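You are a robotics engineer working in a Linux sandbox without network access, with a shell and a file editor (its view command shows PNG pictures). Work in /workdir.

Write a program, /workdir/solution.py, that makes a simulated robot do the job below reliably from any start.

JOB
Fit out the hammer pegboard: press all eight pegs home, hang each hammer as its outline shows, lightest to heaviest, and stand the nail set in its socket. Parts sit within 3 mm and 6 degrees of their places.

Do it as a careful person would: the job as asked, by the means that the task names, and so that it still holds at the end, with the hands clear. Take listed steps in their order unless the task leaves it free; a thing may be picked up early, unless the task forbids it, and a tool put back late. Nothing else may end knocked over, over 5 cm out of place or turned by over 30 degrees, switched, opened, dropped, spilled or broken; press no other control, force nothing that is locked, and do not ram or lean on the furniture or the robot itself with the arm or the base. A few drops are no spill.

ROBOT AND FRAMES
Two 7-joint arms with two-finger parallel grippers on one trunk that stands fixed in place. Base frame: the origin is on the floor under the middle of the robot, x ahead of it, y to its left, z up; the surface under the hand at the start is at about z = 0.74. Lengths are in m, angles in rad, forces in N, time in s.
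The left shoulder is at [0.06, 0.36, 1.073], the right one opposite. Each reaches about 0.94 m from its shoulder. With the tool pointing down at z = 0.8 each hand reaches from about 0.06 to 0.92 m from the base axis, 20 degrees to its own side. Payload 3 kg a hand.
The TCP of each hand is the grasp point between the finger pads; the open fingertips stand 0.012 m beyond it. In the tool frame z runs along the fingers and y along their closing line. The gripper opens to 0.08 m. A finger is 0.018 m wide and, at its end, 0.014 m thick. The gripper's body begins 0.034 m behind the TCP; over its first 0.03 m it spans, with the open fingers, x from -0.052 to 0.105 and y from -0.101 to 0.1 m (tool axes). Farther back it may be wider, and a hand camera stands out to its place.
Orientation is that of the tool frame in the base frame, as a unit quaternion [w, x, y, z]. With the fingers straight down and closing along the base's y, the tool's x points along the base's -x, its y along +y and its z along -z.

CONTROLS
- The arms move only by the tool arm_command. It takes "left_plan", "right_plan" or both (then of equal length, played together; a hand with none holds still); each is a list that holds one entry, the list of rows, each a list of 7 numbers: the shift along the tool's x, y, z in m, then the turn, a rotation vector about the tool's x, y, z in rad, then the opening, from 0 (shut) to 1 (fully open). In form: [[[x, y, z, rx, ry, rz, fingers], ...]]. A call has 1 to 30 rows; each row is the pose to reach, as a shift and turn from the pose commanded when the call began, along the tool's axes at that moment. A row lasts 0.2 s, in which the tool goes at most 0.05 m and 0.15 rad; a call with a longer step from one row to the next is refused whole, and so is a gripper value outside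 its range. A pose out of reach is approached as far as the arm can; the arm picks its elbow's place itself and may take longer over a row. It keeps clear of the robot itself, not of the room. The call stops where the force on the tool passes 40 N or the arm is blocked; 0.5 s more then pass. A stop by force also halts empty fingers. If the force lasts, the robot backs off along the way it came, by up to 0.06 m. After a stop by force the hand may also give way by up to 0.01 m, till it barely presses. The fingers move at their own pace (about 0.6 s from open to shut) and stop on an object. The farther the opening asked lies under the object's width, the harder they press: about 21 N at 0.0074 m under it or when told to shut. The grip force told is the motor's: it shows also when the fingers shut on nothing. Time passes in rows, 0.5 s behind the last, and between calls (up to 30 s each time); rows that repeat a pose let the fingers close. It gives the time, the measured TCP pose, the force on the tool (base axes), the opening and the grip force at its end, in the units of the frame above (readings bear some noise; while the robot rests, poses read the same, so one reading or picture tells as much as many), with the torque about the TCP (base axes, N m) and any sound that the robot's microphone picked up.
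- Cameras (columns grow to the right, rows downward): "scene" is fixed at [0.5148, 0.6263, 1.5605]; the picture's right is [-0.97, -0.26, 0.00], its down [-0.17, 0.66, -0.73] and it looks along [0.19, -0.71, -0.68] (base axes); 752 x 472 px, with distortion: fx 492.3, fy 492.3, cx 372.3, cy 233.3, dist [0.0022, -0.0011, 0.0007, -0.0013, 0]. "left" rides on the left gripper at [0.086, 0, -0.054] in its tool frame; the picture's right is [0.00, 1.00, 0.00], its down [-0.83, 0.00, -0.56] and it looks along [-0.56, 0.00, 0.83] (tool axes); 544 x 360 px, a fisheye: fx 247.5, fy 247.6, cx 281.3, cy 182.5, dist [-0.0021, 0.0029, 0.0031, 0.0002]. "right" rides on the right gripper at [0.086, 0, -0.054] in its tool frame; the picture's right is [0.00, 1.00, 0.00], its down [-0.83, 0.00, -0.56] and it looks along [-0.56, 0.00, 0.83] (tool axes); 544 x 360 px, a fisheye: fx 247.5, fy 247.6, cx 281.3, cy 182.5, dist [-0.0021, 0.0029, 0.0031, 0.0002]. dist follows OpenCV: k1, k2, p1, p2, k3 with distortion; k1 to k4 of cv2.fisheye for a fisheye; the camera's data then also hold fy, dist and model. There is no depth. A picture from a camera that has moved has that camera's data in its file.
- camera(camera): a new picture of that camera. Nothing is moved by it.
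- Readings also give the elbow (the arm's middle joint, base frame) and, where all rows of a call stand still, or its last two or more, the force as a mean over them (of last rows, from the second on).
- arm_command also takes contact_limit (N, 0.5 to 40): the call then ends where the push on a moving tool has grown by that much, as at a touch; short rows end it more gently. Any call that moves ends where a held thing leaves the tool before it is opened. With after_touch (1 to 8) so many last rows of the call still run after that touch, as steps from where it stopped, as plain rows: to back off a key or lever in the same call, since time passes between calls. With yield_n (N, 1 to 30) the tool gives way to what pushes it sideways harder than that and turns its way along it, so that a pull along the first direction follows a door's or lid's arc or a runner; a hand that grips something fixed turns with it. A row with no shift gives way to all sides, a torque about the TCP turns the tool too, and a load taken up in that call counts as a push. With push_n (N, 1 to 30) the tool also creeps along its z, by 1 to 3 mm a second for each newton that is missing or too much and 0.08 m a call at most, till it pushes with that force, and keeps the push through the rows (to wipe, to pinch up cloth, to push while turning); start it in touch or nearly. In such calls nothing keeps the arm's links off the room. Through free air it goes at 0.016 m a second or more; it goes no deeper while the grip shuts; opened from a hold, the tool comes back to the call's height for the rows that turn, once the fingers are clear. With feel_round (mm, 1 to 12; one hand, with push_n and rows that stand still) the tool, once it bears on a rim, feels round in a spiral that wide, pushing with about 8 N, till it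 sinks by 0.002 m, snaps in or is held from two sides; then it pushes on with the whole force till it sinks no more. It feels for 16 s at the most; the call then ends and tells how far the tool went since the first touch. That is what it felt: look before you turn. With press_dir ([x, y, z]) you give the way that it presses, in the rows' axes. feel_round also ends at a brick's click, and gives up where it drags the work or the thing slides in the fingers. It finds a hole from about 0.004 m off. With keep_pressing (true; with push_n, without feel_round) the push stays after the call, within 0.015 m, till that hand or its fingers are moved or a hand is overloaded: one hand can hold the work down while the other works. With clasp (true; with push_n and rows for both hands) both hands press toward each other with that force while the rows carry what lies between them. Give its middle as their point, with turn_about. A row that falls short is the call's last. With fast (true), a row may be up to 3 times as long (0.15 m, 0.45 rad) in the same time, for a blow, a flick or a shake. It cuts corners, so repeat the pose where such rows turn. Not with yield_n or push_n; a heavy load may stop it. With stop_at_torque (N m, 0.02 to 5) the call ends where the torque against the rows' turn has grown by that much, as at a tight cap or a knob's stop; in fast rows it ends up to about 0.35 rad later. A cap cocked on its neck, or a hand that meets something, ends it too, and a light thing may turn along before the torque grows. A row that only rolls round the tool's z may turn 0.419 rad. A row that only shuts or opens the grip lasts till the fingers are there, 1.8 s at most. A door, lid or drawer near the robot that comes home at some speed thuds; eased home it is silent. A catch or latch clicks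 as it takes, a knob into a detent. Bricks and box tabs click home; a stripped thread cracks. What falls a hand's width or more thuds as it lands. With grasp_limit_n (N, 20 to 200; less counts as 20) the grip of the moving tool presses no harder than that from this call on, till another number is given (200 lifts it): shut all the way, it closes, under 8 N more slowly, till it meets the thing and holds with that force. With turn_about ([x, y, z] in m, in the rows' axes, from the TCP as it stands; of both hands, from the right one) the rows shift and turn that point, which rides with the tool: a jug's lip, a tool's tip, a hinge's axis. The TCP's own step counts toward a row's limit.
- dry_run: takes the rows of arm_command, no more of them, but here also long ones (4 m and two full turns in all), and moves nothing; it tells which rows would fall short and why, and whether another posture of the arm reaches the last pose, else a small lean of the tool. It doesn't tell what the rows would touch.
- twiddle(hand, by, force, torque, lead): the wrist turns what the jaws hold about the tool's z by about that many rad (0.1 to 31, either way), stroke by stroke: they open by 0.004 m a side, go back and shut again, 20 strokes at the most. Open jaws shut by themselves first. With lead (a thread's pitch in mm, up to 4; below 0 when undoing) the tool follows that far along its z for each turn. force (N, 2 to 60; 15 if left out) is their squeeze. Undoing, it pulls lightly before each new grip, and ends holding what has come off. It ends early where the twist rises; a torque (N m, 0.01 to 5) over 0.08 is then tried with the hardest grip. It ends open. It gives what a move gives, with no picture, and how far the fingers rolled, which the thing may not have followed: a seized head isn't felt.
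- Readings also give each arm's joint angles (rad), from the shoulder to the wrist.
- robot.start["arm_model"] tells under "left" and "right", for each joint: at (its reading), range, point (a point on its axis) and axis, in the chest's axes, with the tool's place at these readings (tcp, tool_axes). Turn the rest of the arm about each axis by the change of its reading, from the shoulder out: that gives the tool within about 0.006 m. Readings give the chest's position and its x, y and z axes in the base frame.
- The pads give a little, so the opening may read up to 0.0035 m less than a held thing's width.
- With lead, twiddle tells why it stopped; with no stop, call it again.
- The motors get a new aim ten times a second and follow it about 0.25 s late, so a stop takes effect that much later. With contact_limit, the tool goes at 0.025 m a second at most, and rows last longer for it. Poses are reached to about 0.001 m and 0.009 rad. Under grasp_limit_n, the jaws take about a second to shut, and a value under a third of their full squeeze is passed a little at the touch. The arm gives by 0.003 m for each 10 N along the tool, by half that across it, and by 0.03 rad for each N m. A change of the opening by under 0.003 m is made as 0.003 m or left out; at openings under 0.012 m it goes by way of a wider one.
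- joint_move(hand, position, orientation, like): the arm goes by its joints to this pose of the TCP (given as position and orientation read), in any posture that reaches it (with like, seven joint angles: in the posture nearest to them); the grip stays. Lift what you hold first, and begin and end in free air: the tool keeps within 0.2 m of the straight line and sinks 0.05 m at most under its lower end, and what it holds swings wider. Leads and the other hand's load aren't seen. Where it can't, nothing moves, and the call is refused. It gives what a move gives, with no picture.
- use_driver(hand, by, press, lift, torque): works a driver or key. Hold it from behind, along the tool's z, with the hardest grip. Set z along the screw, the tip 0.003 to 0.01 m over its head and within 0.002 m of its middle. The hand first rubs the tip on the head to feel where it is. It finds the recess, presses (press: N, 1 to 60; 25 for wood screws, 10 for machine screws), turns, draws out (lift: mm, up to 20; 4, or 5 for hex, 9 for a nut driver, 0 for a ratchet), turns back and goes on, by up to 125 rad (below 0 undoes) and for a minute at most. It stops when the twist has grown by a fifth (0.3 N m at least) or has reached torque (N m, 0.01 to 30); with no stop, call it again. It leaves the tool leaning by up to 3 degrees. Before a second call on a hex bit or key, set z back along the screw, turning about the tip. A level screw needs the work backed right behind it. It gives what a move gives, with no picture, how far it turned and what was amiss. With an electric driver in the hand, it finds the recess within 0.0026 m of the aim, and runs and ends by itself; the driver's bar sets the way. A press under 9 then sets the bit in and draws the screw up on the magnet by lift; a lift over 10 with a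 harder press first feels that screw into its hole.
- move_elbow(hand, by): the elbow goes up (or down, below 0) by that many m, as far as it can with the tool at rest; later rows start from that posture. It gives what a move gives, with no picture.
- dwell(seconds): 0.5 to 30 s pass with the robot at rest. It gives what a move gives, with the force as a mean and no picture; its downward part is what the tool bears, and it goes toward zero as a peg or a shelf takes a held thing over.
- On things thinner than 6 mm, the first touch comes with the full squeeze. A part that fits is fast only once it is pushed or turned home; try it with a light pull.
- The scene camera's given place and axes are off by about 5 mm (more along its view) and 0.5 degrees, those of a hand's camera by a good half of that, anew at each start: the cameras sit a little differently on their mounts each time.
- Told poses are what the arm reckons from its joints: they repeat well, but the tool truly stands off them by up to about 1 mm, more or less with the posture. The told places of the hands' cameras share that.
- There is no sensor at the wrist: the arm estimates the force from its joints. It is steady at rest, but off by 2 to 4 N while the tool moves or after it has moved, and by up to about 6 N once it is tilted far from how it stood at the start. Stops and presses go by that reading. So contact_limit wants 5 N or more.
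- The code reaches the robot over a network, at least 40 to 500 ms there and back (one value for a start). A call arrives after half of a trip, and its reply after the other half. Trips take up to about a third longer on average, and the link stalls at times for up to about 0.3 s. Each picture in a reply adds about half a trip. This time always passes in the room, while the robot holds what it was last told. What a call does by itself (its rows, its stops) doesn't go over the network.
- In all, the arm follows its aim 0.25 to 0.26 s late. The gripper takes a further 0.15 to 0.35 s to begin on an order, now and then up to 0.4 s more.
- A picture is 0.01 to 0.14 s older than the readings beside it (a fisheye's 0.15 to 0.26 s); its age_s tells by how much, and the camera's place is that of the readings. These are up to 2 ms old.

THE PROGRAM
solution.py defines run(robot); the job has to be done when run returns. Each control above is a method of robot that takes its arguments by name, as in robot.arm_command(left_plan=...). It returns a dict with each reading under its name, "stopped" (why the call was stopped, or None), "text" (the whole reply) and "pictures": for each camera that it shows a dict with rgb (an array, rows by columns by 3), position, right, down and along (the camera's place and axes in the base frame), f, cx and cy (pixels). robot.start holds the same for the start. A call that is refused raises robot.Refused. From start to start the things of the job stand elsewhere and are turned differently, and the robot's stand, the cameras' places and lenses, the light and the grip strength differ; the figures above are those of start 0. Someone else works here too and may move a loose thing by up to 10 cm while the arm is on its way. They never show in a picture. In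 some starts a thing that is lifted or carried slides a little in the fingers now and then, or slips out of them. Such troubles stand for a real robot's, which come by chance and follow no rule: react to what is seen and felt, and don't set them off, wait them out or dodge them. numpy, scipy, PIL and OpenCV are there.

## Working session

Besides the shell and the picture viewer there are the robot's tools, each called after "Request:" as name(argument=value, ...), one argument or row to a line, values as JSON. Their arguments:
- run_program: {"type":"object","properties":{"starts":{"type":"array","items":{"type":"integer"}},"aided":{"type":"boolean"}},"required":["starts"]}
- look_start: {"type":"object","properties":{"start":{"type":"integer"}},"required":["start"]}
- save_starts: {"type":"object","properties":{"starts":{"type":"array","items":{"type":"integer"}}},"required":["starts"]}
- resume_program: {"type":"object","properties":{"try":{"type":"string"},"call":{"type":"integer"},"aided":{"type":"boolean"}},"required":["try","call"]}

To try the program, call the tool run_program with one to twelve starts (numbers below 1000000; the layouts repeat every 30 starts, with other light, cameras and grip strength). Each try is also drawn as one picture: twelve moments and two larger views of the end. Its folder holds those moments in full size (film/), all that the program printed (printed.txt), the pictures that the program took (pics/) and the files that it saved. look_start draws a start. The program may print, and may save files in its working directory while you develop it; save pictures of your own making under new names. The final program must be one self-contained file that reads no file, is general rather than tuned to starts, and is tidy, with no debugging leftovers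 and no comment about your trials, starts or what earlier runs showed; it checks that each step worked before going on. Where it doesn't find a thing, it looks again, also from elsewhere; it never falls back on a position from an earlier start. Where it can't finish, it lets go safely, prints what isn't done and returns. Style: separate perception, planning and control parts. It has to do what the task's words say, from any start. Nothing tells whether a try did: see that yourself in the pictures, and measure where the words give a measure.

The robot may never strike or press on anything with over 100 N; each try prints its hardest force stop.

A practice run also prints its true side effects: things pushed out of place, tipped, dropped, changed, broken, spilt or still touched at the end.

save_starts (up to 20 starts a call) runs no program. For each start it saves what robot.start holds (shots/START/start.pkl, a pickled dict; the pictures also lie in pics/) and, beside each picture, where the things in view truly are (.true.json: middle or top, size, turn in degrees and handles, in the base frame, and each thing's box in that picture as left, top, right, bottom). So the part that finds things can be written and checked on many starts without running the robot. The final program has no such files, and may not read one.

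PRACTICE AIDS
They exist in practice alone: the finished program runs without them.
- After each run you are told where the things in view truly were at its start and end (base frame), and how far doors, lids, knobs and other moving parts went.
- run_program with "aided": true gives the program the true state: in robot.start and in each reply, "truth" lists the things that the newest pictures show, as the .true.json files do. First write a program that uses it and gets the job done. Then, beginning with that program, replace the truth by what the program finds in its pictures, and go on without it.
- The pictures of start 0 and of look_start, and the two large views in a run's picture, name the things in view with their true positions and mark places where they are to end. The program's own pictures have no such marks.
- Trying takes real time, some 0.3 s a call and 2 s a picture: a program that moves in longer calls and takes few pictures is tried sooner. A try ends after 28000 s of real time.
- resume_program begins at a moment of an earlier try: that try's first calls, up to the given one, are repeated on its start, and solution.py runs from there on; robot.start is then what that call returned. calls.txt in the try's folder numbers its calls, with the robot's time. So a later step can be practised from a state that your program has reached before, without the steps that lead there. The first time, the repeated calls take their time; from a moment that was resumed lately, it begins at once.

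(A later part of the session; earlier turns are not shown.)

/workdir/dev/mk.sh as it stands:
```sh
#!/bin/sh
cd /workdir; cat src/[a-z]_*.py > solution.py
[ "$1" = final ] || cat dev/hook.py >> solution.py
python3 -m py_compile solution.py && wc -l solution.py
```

```bash
cd /workdir && cat src/g_job.py; cat dev/hook.py dev/x_slip.py
```

```text
# ======================================================================================
# The job
# ======================================================================================

class Job:
    TRIES = 10
    OUTLOOKS = [(-0.1, 0.14, 0.3), (-0.1, -0.14, 0.3), (-0.2, 0.25, 0.22), (-0.2, -0.36, 0.22), (-0.15, 0, 0.2),
                (-0.08, 0.25, 0.2), (-0.08, -0.3, 0.2), (-0.27, 0.08, 0.18), (-0.27, -0.15, 0.18), (-0.15, -0.5, 0.3)]

    def __init__(self, robot):
        self.arms = [Arm(robot, side) for side in ("left", "right")]
        self.rests = {arm: rest_posture(arm.kinematics, arm.posture) for arm in self.arms}
        self.pegs = [Part(PEG) for _ in PEG_HOMES]
        self.hammers, self.nail_set = [Part(kind) for kind in HAMMERS], Part(NAIL_SET)
        self.tools = self.hammers + [self.nail_set]
        self.scene = Scene(None, self.pegs + self.tools)
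        self.outlooks = cycle(self.OUTLOOKS)
        self.carrier = None    # the arm that has a part in a grasp for its home
        self.setbacks = 0      # in the present step

    def run(self):
        if not self.attempt("finding the board", self.find_board):
            print("Not done: the board was not found, so nothing was moved.")
            return
        self.attempt("finding the parts", self.find_parts)
        for _ in range(2):
            for title, action, target in self.open_steps():
                self.attempt(title, action, target)
            self.attempt("last look", self.inspect)
            if not self.open_steps():
                break
        for arm in self.arms:
            self.attempt("clearing the hands", self.retire, arm)
        undone = [title for title, _, _ in self.open_steps()]
        print(f"Not done: {', '.join(undone)}." if undone else "Done: the pegs, the hammers and the nail set are home.")

    def open_steps(self):
        """What is still to do, in its order. The row of pegs ends at the side that the arms reach best."""
        holes = list(enumerate(PEG_HOMES, 1))[::-1 if self.scene.board[1, 3] > 0 else 1]
        steps = [(f"peg {number} from the left", self.press_peg, home) for number, home in holes
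                 if not any(peg.done and peg.home is home for peg in self.pegs)]
        steps += [(part.kind.name, self.hang, part) for part in self.hammers if not part.done]
        return steps + [(NAIL_SET.name, self.stand, self.nail_set)] * (not self.nail_set.done)

    def attempt(self, title, action, *arguments):
        """Tries a step till it works, backing out after each setback; tells whether it did."""
        for self.setbacks in range(self.TRIES):
            try:
                for arm in self.arms:
                    arm.leave()
                action(*arguments)
                return True
            except Setback as setback:
                print(f"{title}: {setback}")
        return False

    # ---- Looking

    def find_board(self):
        views = [arm.look() for arm in self.arms]
        self.scene.board = search_board(views)
        fit = fit_board(views, self.scene, 0.012, 10)
        if fit.support < SEEN:
            for arm in self.arms:
                arm.leave(shift(-0.02, 0, 0.015) @ arm.aim @ turn(y=-0.05))
            raise Setback("it doesn't show from here")
        self.set_board(fit.pose)
        self.update(views, self.tools)

    def find_parts(self):
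        views = [view for outlook in self.OUTLOOKS[:2] for view in self.look_at(*outlook)]
        fit = fit_board(views, self.scene, 0.005, 8)
        if fit.support >= SEEN:
            self.set_board(fit.pose)
        self.update(views, self.tools)

    def set_board(self, pose):
        """Stands the board on the table, and takes the pegs to be in their rack till a near look tells otherwise."""
        self.scene.board = shift(z=TABLE_HEIGHT - pose[2, 3]) @ pose
        for peg, place in zip(self.pegs, RACK_PLACES):
            peg.pose = self.scene.board @ place

    def look_at(self, x, y, span, z=0.04):
        """A list with a hand's view of a point of the board's frame, empty if no hand gets there."""
        target = placed(self.scene.board, (x, y, z))
        for arm in self.arms[::1 if y > 0 else -1]:
            passage = self.planner(arm).best(looking_passages(target, self.scene.board, span))
            if passage:
                self.travel(arm, passage)
                return [arm.look()]
        return []

    def update(self, views, wanted):
        """Renews the poses of the wanted parts and of the loose tools near by: about where they were, else anywhere.

        A wanted part that should show and doesn't is lost; another stays an obstacle till it is seen elsewhere.
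        """
        doubtful = {}
        for part in dict.fromkeys([*wanted, *self.loose(self.tools)]) if views else ():
            if part.pose is None:
                doubtful[part] = UNSEEN
            elif part in wanted or any(view.range_to(part.shape, part.pose) < NEAR for view in views):
                fit = fit_resting(views, self.scene, part, part.pose)
                if fit.visible < (0.2 if part in wanted else 0.5):
                    continue
                if fit.support > SURE:
                    part.pose = fit.pose
                else:
                    doubtful[part] = fit
        for part, there in doubtful.items():
            elsewhere = search_resting(views, self.scene, part)
            if elsewhere.support >= max(SEEN, there.support + (0.1 if part in wanted else 0.25)):
                part.pose = elsewhere.pose
            elif part in wanted:
                part.pose = there.pose if there.support >= SEEN else None

    def loose(self, parts):
        return [part for part in parts if part.home is None and all(arm.part is not part for arm in self.arms)]

    def look_around(self, wanted):
        """Looks over the bench from one place after another till none of these parts is lost."""
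        for count in range(len(self.OUTLOOKS)):
            lost = [part for part in wanted if part.pose is None]
            if lost and (count < 2 or lost == wanted):
                self.update(self.look_at(*next(self.outlooks)), lost)

    def look_closely(self, part):
        x, y, _ = placed(inv(self.scene.board) @ part.pose, (0, 0, -part.kind.length / 2))
        self.update(self.look_at(x, y, 0.2), [part])

    def renew_grasp(self, arm):
        """Looks how the held part sits in the hand; gives the view with that part masked, or None if it can't tell."""
        view, part = arm.look(), arm.part
        fit = fit_held(view, arm.pose, part.kind, arm.grasp)
        if fit.support < SEEN:
            return None
        arm.grasp = inv(fit.pose) @ arm.pose
        view.fingers |= view.cover(part.shape, fit.pose, 4)
        return view

    def board_in(self, view):
        """The board as a hand's camera has it, which cancels what that camera is off by."""
        fit = fit_board([view], self.scene, 0.003, 8)
        if fit.support < SEEN:
            raise Setback("the board doesn't show as it should")
        return fit.pose

    def judge(self, view, part, board, leeway):
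        """Notes how a part that was put at home sits there, or that it is gone."""
        fit = fit_placed(view, self.scene, part, board @ part.home)
        if fit.visible < 0.15:
            return
        if fit.support < SEEN * 0.8:
            part.lose()
            return
        part.pose = self.scene.board @ inv(board) @ fit.pose
        part.done = misplacement(part.kind, board @ part.home, fit.pose) < leeway

    def inspect(self):
        """Looks whether all that was put at home is still there."""
        self.put_down()
        for side in (1, -1):
            for view, part in product(self.look_at(-0.03, 0.13 * side, 0.27, 0.24), self.tools):
                if part.home is not None and part.home[1, 3] * side > 0:
                    self.judge(view, part, self.board_in(view), 2)

    # ---- Getting about

    def other(self, arm):
        return self.arms[arm is self.arms[0]]

    def planner(self, arm, other_parked=True):
        room, other = Room(self.scene), self.other(arm)
        room.add_arm(other.kinematics, self.rests[other] if other_parked else other.posture)
        return Planner(arm.kinematics, arm.posture, room, np.clip(self.setbacks - 2, 0, 3))

    def planners(self):
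        return {arm: self.planner(arm) for arm in self.arms}

    def go(self, arm, posture):
        stops = self.planner(arm, other_parked=False).route(posture, arm.points())
        if stops is None:
            raise Setback(f"no clear way for the {arm.side} arm")
        if distance(arm.pose, arm.kinematics.pose(stops[0])) > 0.01:
            arm.leave(arm.kinematics.pose(stops[0]))
        for stop in stops[1:]:
            arm.swing(stop)

    def park(self, arm):
        if norm(arm.posture - self.rests[arm]) > 0.3:
            self.go(arm, self.rests[arm])

    def travel(self, arm, passage):
        """Takes an arm to the start of a passage, with the other one out of its way."""
        self.park(self.other(arm))
        self.go(arm, passage.posture)
        if distance(arm.pose, passage.poses[0]) > 0.005:
            arm.leave(passage.poses[0])

    def retire(self, arm):
        self.put_down()
        self.park(arm)

    # ---- Handling

    def approach(self, arm, passage):
        """Follows a passage till the fingers are at its part, which it looks at first; gives the poses that are left."""
        part, expected = passage.part, passage.part.pose
        arm.open(passage.opening)
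        self.travel(arm, passage)
        if part.home is None:
            self.update([arm.look()], [part])
        if part.pose is None:
            raise Setback("it is not where it was")
        passage = replace(passage, poses=[part.pose @ inv(expected) @ pose for pose in passage.poses])
        change = step_between(arm.aim, passage.poses[0])
        if norm(change[:3]) > 0.015 or norm(change[3:]) > 0.1 or self.planner(arm).gap(passage) < MM:
            raise Setback("things lie otherwise than they did")
        hover, grip, *onward = passage.poses
        if arm.feel(line(hover, grip, 2)[0], 0.012, touch=15) > 3 * MM or arm.feel(grip) > 3 * MM:
            raise Setback("the fingers met something on their way")
        return onward

    def grip(self, arm, passage):
        """Follows a passage till the fingers hold its part; gives the poses that are left."""
        part, onward = passage.part, self.approach(arm, passage)
        arm.shut()
        part.lose()
        if not arm.holds(part.kind, passage.grasp):
            arm.open(passage.opening)
            raise Setback("the fingers didn't close on it")
        arm.part, arm.first_grasp, arm.grasp = part, passage.grasp, passage.grasp
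        return onward

    def pick(self, arm, passage):
        arm.leave(*self.grip(arm, passage))

    def slide(self, arm, passage):
        """Moves a part along the top that it lies on, between the fingers or before them, and looks where it ends."""
        arm.feel((self.grip if passage.grips else self.approach)(arm, passage)[-1], 0.004)
        passage.part.pose = arm.pose @ inv(passage.grasp)
        arm.open(passage.opening)
        arm.leave(backed(arm.aim))
        self.look_closely(passage.part)

    def lay(self, arm, places):
        """Lays the held part down at one of these poses, which come with their costs.

        If it has pivoted too far for the hand to lay it level, the top that it is set on turns it back.
        """
        part, board = arm.part, self.scene.board
        self.renew_grasp(arm)
        passage = self.planner(arm).best([laying_passage(part, pose, grasp, board, cost + extra) for pose, cost in places
                                          for grasp, extra in ((arm.grasp, 0), (arm.first_grasp, 2))])
        if passage is None:
            raise Setback("no place to lay it down")
        self.travel(arm, passage)
        _, near, down, away = passage.poses
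        if arm.feel(near, 0.012, touch=15) > 3 * MM:
            raise Setback("it met something on its way down")
        if arm.feel(down, 0.002) > 8 * MM and is_upright(passage.goal):
            arm.press(-board[:3, 2], 10, feel_round=4)
        part.pose = board @ passage.goal
        arm.open(passage.opening)
        arm.leave(away)

    def put_down(self):
        for arm in self.arms:
            if arm.part:
                kind = arm.part.kind
                self.lay(arm, standing_places(kind, self.scene) + lying_places(kind, self.scene.board))

    def rearrange(self, part, home):
        """Puts a part where it can be fetched from, or at least drags or rakes it to where it can be picked."""
        planners = self.planners()
        if relay := plan_relay(planners, part, home, self.scene):
            arm, pick, places = relay
            self.pick(arm, pick)
            self.lay(arm, places)
        elif slide := best_choice(planners, sliding_passages(part, self.scene.board, Room(self.scene))):
            self.slide(*slide)
        else:
            self.look_closely(part)
            raise Setback("no grasp takes it home")

    def take(self, parts, home):
        """Picks one of these like parts in a grasp that takes it home."""
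        self.carrier = None
        self.put_down()
        for _ in range(3):
            self.look_around(parts)
            found = [part for part in parts if part.pose is not None]
            if not found:
                raise Setback("it is nowhere to be seen")
            lying = [part for part in found if not is_upright(part.pose)]
            for group in [[part for part in found if part not in lying]] + [[part] for part in lying]:
                plan = group and plan_fetch(self.planners(), group, home, self.scene.board)
                if plan:
                    self.carrier = plan[0]
                    self.pick(*plan)
                    return
            if lying:
                self.rearrange(lying[0], home)
        raise Setback("no grasp takes it home")

    def bring(self, parts, home):
        """Brings one of these parts before its home; gives the arm, the passage there and the board, as seen from near."""
        if not (self.carrier and self.carrier.part in parts):
            self.take(parts, home)
        arm = self.carrier
        passage = self.planner(arm).best(homing_passages(arm.part, home, arm.grasp, self.scene.board))
        if passage is None:
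            self.put_down()
            raise Setback("no way home in that grasp")
        self.travel(arm, passage)
        arm.glide(passage.poses[1])
        view = self.renew_grasp(arm)
        if view is None:
            self.put_down()
            raise Setback("it didn't show in the hand as it should")
        board = self.board_in(view)
        if self.planner(arm).gap(homing_passage(arm.part, passage.goal, arm.grasp, self.scene.board)) < 0:
            raise Setback("it has slid in the fingers")
        return arm, homing_passage(arm.part, passage.goal, arm.grasp, board), board

    def release(self, arm, passage, home, board=None):
        """Lets go of a part at its home, draws back and looks how it sits; a part put there often is judged less strictly."""
        part = arm.part
        part.home, part.pose, part.placings = home, self.scene.board @ home, part.placings + 1
        arm.open(passage.opening)
        arm.leave(shift(*(passage.poses[-1] - passage.poses[-2])[:3, 3]) @ arm.aim)
        view = arm.look()
        leeway = 0.8 + 0.1 * part.placings if part.kind in HAMMERS else 1.5
        self.judge(view, part, self.board_in(view) if board is None else board, leeway)
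        if not part.done:
            raise Setback("it isn't at its place" if part.home is None else "it doesn't sit right")

    # ---- The steps

    def press_peg(self, home):
        begun = [peg for peg in self.pegs if peg.home is home]
        if begun:
            self.push_home(begun[0])
            return
        arm, passage, board = self.bring([peg for peg in self.pegs if peg.home is None], home)
        peg, inward = arm.part, board[:3, 0]

        def depth():
            return placed(inv(board) @ arm.pose @ inv(arm.grasp), (0, 0, -PEG.length))[0]

        arm.glide(moved(passage.poses[1], board, x=LOOK_GAP - 4 * MM))
        arm.feel(passage.poses[2], 0.002)
        for options in ({}, {"feel_round": 4}):
            if depth() < 4 * MM:
                arm.press(inward, 12, **options)
        if depth() < 4 * MM:
            raise Setback("it didn't find its hole")
        snapped = arm.snap_in(inward)
        if not snapped:
            self.renew_grasp(arm)
            if depth() < 7 * MM:
                raise Setback("it didn't go into its hole")
        self.release(arm, passage, home)
        if not snapped:
            peg.done = False
            raise Setback("it didn't snap in")

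    def push_home(self, peg):
        push = best_choice(self.planners(), pushing_passages(peg, self.scene.board))
        if push is None:
            raise Setback("no way to push it")
        arm, passage = push
        arm.shut()
        self.travel(arm, passage)
        arm.glide(passage.poses[1])
        arm.feel(passage.poses[2], 0.0015)
        peg.placings += 1
        snapped = arm.snap_in(self.scene.board[:3, 0])
        arm.leave()
        arm.open(0.05)
        view = arm.look()
        self.judge(view, peg, self.board_in(view), 1.5 if snapped else 0.3 + 0.15 * peg.placings)
        if not peg.done:
            raise Setback("it still isn't home")

    def hang(self, part):
        pegs = [peg for peg in self.pegs if peg.done and abs(peg.home[1, 3] - part.kind.home[1, 3]) < 0.035]
        if len(pegs) < 2:
            return
        arm, passage, board = self.bring([part], part.kind.home)
        _, before, inside, over, home, _ = passage.poses
        arm.glide(before)
        if arm.feel(inside, 0.005) > 4 * MM:
            raise Setback("it met a peg on its way in")
        arm.feel(over, 0.003, touch=7)
        arm.feel(home, 0.001, touch=5)
        self.release(arm, passage, part.kind.home, board)

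    def stand(self, part):
        if part.home is not None:
            self.inspect()
            return
        arm, passage, board = self.bring([part], part.kind.home)
        _, _, over, home, _ = passage.poses
        arm.glide(over)
        if arm.feel(moved(home, board, z=-3 * MM), 0.003) > 12 * MM:
            raise Setback("it didn't go into its socket")
        self.release(arm, passage, part.kind.home, board)


def run(robot):
    Job(robot).run()


# ---------------- dev hook ----------------
import pickle, time, traceback
np.set_printoptions(precision=1, suppress=True, linewidth=200)
import builtins, sys
TRACE = open('trace.txt', 'w')
def print(*a, **k):
    builtins.print(*a, file=TRACE, flush=True)
    if sys._getframe(1).f_code.co_name in ('attempt', 'run', 'finish'):
        text = ' '.join(map(str, a))[:140]; STATE['rep'] = STATE.get('rep', 0) + 1 if text == STATE.get('last') else 0; STATE['last'] = text
        if STATE['rep'] < 2 or STATE['rep'] == 8: builtins.print(f"#{STATE['n']}", text, '(x9)' * (STATE['rep'] == 8))
    if sys._getframe(1).f_code.co_name == 'attempt':
        job = sys._getframe(1).f_locals['self']
        SCENES[STATE['n']] = (job.scene.board, [(p.kind.badge, p.pose, p.home, p.done) for p in job.scene.parts], [arm.posture for arm in job.arms]); pickle.dump(SCENES, open('scenes.pkl', 'wb'))
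SCENES = {}
LOG = []; STATE = {'truth': None, 't': 0, 'job': None, 'n': 0}
class Spy:
    def __init__(s, r): s.r = r; s.start = r.start; s.Refused = r.Refused
    def __getattr__(s, name):
        def call(**kw):
            rep = getattr(s.r, name)(**kw); STATE['n'] += 1
            if rep.get('truth') and name == 'camera': STATE['truth'] = rep['truth']
            STATE['t'] = rep.get('t', STATE['t'])
            LOG.append((name, kw, {k: v for k, v in rep.items() if k != 'arm_model'}))
            h = kw.get('hand') or ('left' if 'left_plan' in kw else 'right' if 'right_plan' in kw else None)
            snd = [l for l in rep.get('text', '').split('\n') if 'sound' in l or 'microph' in l or 'heard' in l]
            if h:
                x = {k: v for k, v in kw.items() if k in ('contact_limit', 'push_n', 'feel_round')}
                e = '' if name != 'joint_move' else ' dq %.2f' % np.abs(np.array(kw['like']) - rep[h + '_joint angles']).max()
                print(f"  #{STATE['n']} t={STATE['t']:.0f} {name[:5]} {h[0]} {np.array(rep[h+'_position'])*1000} F{rep[h+'_wrist_force']} o{rep[h+'_opening']*1000:.1f} {x or ''}{e} {(rep['stopped'] or '').split(';')[0].split('hand): ')[-1][:150]} {snd or ''}")
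            elif snd: print('  sound', snd)
            return rep
        return call
def truth_pose(kind, near):
    key = {'walnut': 'peg', 'red': 'nail set'}.get(kind.badge, kind.badge)
    P = kind.shape.points; c = (P.min(0) + P.max(0)) / 2; mine = placed(near, c)
    T = [t for t in STATE['truth'] or [] if key in t['name'] and 'board' not in t['name']]
    if not T: return ''
    t = min(T, key=lambda t: norm(np.array(t['centre']) - mine))
    return f"err {(mine - t['centre'])*1000} truth {np.array(t['centre'])*1000} yaw {t['yaw']} tilt {t['tilt']}"
def wrap(name, show):
    f = globals()[name]
    def g(*a, **k):
        t = time.process_time(); r = f(*a, **k); print(f'{name} {show(r, *a)} ({time.process_time()-t:.1f}s)'); return r
    globals()[name] = g
fs = lambda f: f's={f.support:.2f} v={f.visible:.2f} w={f.weakest:.2f}'
wrap('fit_board', lambda f, *a: f'{fs(f)} {f.pose[:3,3]*1000} yaw {np.degrees(f.pose[1,0]):.2f}')
wrap('search_resting', lambda f, v, sc, p: f'{p.kind.badge} {fs(f)} ' + (truth_pose(p.kind, f.pose) if f.pose is not None else ''))
wrap('fit_held', lambda f, v, tool, k, g: f'{k.badge} {fs(f)} moved {step_between(tool@inv(g)@shift(*g[:3,3]), f.pose@shift(*g[:3,3]))*[1e3,1e3,1e3,57.3,57.3,57.3]} {truth_pose(k, f.pose)}')
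wrap('fit_placed', lambda f, v, sc, p, pose: f'{p.kind.badge} {fs(f)} off {step_between(pose, f.pose)*[1e3,1e3,1e3,57.3,57.3,57.3]} {truth_pose(p.kind, f.pose)}')
wrap('plan_fetch', lambda r, *a: r and f'{r[0].side} {r[1].part.kind.badge} cost {r[1].cost:.2f}')
wrap('misplacement', lambda r, *a: f'{r:.2f}')
wrap('best_choice', lambda r, *a: r and f'{r[0].side} cost {r[1].cost:.2f}')
wrap('plan_relay', lambda r, *a: r and f'{r[0].side} cost {r[1].cost:.2f}')
_update = Job.update
def update(self, views, wanted=()):
    parts = list(dict.fromkeys([*wanted, *self.loose(self.tools)])); old = [p.pose for p in parts]; _update(self, views, wanted)
    print('seen', STATE.pop('fr', ''))
    for k, (part, o) in enumerate(zip(parts, old)):
        d = None if o is None or part.pose is None else step_between(o, part.pose)*[1e3,1e3,1e3,57.3,57.3,57.3]
        if k == 0 or d is None or abs(d).max() > 5: print('update', part.kind.badge, 'LOST' if part.pose is None else 'FOUND' if d is None else d, '' if part.pose is None else truth_pose(part.kind, part.pose))
Job.update = update
_gap = Planner.gap
def gap(self, p):
    g = _gap(self, p)
    if __import__('sys')._getframe(1).f_code.co_name != 'ranked': print(f'gap {g*1000:.1f}')
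    return g
Planner.gap = gap
_fr = fit_resting
def fit_resting(views, scene, part, guess, **k):
    f = _fr(views, scene, part, guess, **k)
    if sys._getframe(1).f_code.co_name == 'update': STATE.setdefault('fr', []).append(f'{part.kind.badge[:2]} {f.support:.2f}/{f.visible:.2f}')
    return f
_run = run
def run(robot):
    STATE['truth'] = robot.start.get('truth')
    try: _run(Spy(robot))
    except Exception: traceback.print_exc(file=__import__('sys').stdout)
    pickle.dump((robot.start, LOG), open('log.pkl', 'wb'))
    print('calls', STATE['n'], 't', STATE['t'], 'cpu', time.process_time())

# ---------------- experiment: open the fingers on purpose on the way home, then let the job recover ----------------
def run(robot):
    STATE['truth'] = robot.start.get('truth'); spy = Spy(robot)
    rng = np.random.default_rng(int(abs(robot.start['left_position'][0]) * 1e4) + SEED)
    plan = DROPS(rng); count = {}; armed = {}
    _take = Job.take
    def take(self, parts, home):
        _take(self, parts, home); arm = self.carrier; key = arm.part.kind.badge; count[key] = count.get(key, 0) + 1
        armed.clear()
        if count[key] in plan.get(key, ()): armed[arm] = int(rng.integers(1, 5))
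        return arm
    Job.take = take
    _call = Arm._call
    def call(self, control, **kw):
        if self in armed and self.part and ('position' in kw or 'seconds' in kw):
            armed[self] -= 1
            if armed[self] <= 0 or 'seconds' in kw:
                del armed[self]
                where = inv(job.scene.board) @ self.pose @ inv(self.grasp)
                builtins.print(f"#{STATE['n']} DROP", self.part.kind.badge, (where[:3, 3] * 1000).round()); print('DROP')
                spy.arm_command(**{f'{self.side}_plan': [[[0, 0, 0, 0, 0, 0, 0.8]] * 6]})
                spy.arm_command(**{f'{self.side}_plan': [[[0, 0, 0, 0, 0, 0, 0]] * 5]})
        return _call(self, control, **kw)
    Arm._call = call
    for name in ('slide', 'lay'):
        def mk(f, name):
            def g(self, arm, *a, **k):
                builtins.print(f"#{STATE['n']}", name, (arm.part or a[0].part).kind.badge, '' if name == 'lay' else 'drag' if a[0].grips else 'rake'); return f(self, arm, *a, **k)
            return g
        setattr(Job, name, mk(getattr(Job, name), name))
    job = Job(spy)
    try: job.run()
    except Exception: traceback.print_exc(file=sys.stdout)
    pickle.dump((robot.start, LOG), open('log.pkl', 'wb'))
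    print('calls', STATE['n'], 't', STATE['t'], 'cpu', time.process_time())
SEED = 0
DROPS = lambda rng: {'walnut': [int(rng.integers(1, 9)), 9], 'red': [1, 2]}
```

```bash
cd /workdir && export OMP_NUM_THREADS=1 && dev/mk.sh && cat dev/q3.py | head -60; cat dev/sb.sh; cat dev/fin.py; ls shots | head -40; cat shots/0/*scene*.true.json 2>/dev/null | head -5; ls shots/0 shots/0/pics
```

```text
1909 solution.py
exec(open('/workdir/dev/T.py').read())
def true_scene(s):
    T=truth(s); b=T['board']; parts=[Part(PEG,b@p) for p in RACK_PLACES]
    for key,k in KINDS.items():
        t=[T[n][0] for n in T if key in n][0]; parts.append(Part(k,laid_down(b,k,true_pose(k,t))))
    return Scene(b,parts)
def sim(s):
    S=start(s); K={h:Kinematics(S['arm_model'][h],S['chest position']) for h in('left','right')}
    Q={h:np.array(S[h+'_joint angles']) for h in K}
    PK={h:K[h].solve((shift(0.35,0.5*(1 if h=='left' else -1),1.2)@turn(y=np.pi))[None],Q[h][None],30,0.6)[0][0] for h in K}
    sc=true_scene(s); o=f'{s}:'; t0=time.time(); Q=dict(PK)
    def planners():
        P={}
        for h in K:
            r=Room(sc); g='left' if h=='right' else 'right'; r.add_arm(K[g],PK[g]); P[h]=Planner(K[h],Q[h],r)
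        return P
    def go(h,p,load=None):
        g='left' if h=='right' else 'right'
        bad=''
        if norm(Q[g]-PK[g])>0.01:
            if planners()[g].route(PK[g],hand_points(0.04)) is None: bad+='!park'
            Q[g]=PK[g]
        pts=hand_points(p.opening)
        if load: pts=np.vstack([pts,placed(inv(p.grasp),load.kind.skin)])
        r=planners()[h].route(p.posture,pts)
        if r is None: bad+='!route'; pickle.dump((s,h,Q[h],p.posture,pts,sc.board,[(x.kind.badge,x.pose,x.done) for x in sc.parts]),open(f'/tmp/route{s}_{int(time.time())%1000}.pkl','wb')); print(h,Q[h].round(2),p.posture.round(2))
        q=p.posture[None]
        for T in p.poses: q=K[h].solve(T[None],q,6)[0]
        Q[h]=q[0]; return bad
    def finish(h,pick,home):
        part=pick.part; bad=go(h,pick); part.pose=None
        p=planners()[h].best(homing_passages(part,home,pick.grasp,sc.board))
        if not p: return 'NOHOME'
        bad+=go(h,p,part); part.pose=sc.board@home; part.home=home; part.done=True
        return f'{h[0]}{pick.cost:.1f}/{p.cost:.1f}{bad}'+('' if part.kind is PEG else f' g{planners()[h].gap(p)*1000:.1f}')
    for home in PEG_HOMES[::-1 if sc.board[1,3]>0 else 1]:
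        pl=plan_fetch(planners(),[p for p in sc.parts if p.kind is PEG and p.home is None],home,sc.board)
        o+=' '+(finish(*pl,home) if pl else 'NONE')
    for part in sc.parts[8:]:
        home=part.kind.home; o+=f' | {part.kind.badge}'
        pl=plan_fetch(planners(),[part],home,sc.board)
        if not pl:
            r=plan_relay(planners(),part,home,sc)
            for _ in range(2):
                if r or pl: break
                d=best_choice(planners(),sliding_passages(part,sc.board,Room(sc)))
                if not d: break
                bad=go(*d); new=d[1].poses[-1]@inv(d[1].grasp); o+=f' DRAG {d[0][0]}{distance(new,part.pose)*1000:.0f}{bad}'; part.pose=new
                pl=plan_fetch(planners(),[part],home,sc.board); r=not pl and plan_relay(planners(),part,home,sc)
            if not r and not pl: o+=' NORELAY'; continue
        if not pl:
            h,pick,rest=r; rest=rest[0][0]; bad=go(h,pick); part.pose=None
            p=planners()[h].best([laying_passage(part,rest,pick.grasp,sc.board)]); bad+=go(h,p,part); part.pose=rest
            o+=f' relay {h[0]}{pick.cost:.1f}{bad} {((inv(sc.board)@rest)[:2,3]*1000).round()}'
            pl=plan_fetch(planners(),[part],home,sc.board)
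        o+=' '+(finish(*pl,home) if pl else 'NONE')
    return o+f' {time.time()-t0:.0f}s'
if __name__=='__main__':
    from multiprocessing import Pool
    with Pool(2) as P:
#!/bin/sh
# setbacks of runs
for d in /workdir/runs/$1*; do echo "== $d"; awk '/^  #/{n=$1} /^(peg [0-9]|[0-9]+ oz|nail set|last look|finding|clearing|Not done|Done|Traceback|calls)/{print n, $0} /LOST|FOUND|thud|passed its limit|left the/{if(n!="")print n, substr($0,1,170)}' $d/trace.txt | uniq -f1 -c | cut -c5-200; done
# final true poses from the text of run_program is not saved; summarise traces instead
import sys,glob,re
for d in sorted(glob.glob(f'/workdir/runs/{sys.argv[1]}*')):
    t=open(d+'/trace.txt').read()
    print(d.split('/')[-1], 'mis', re.findall(r'misplacement (\S+)',t)[8:], 'held', min(map(float,re.findall(r'fit_held \w+ s=(\S+)',t))), 'board', min(map(float,re.findall(r'fit_board s=(\S+)',t))))
0
1
10
1020
10214
11
11236
12
12259
13
130
14
15
16
17
18
19
2
20
2041
21
212
22
23
24
25
26
27
28
29
3
3063
334
4
4085
467
5
5107
588
6
shots/0:
pics
start.pkl

shots/0/pics:
000_left.json
000_left.png
000_left.true.json
000_right.json
000_right.png
000_right.true.json
000_scene.json
000_scene.png
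000_scene.true.json
```

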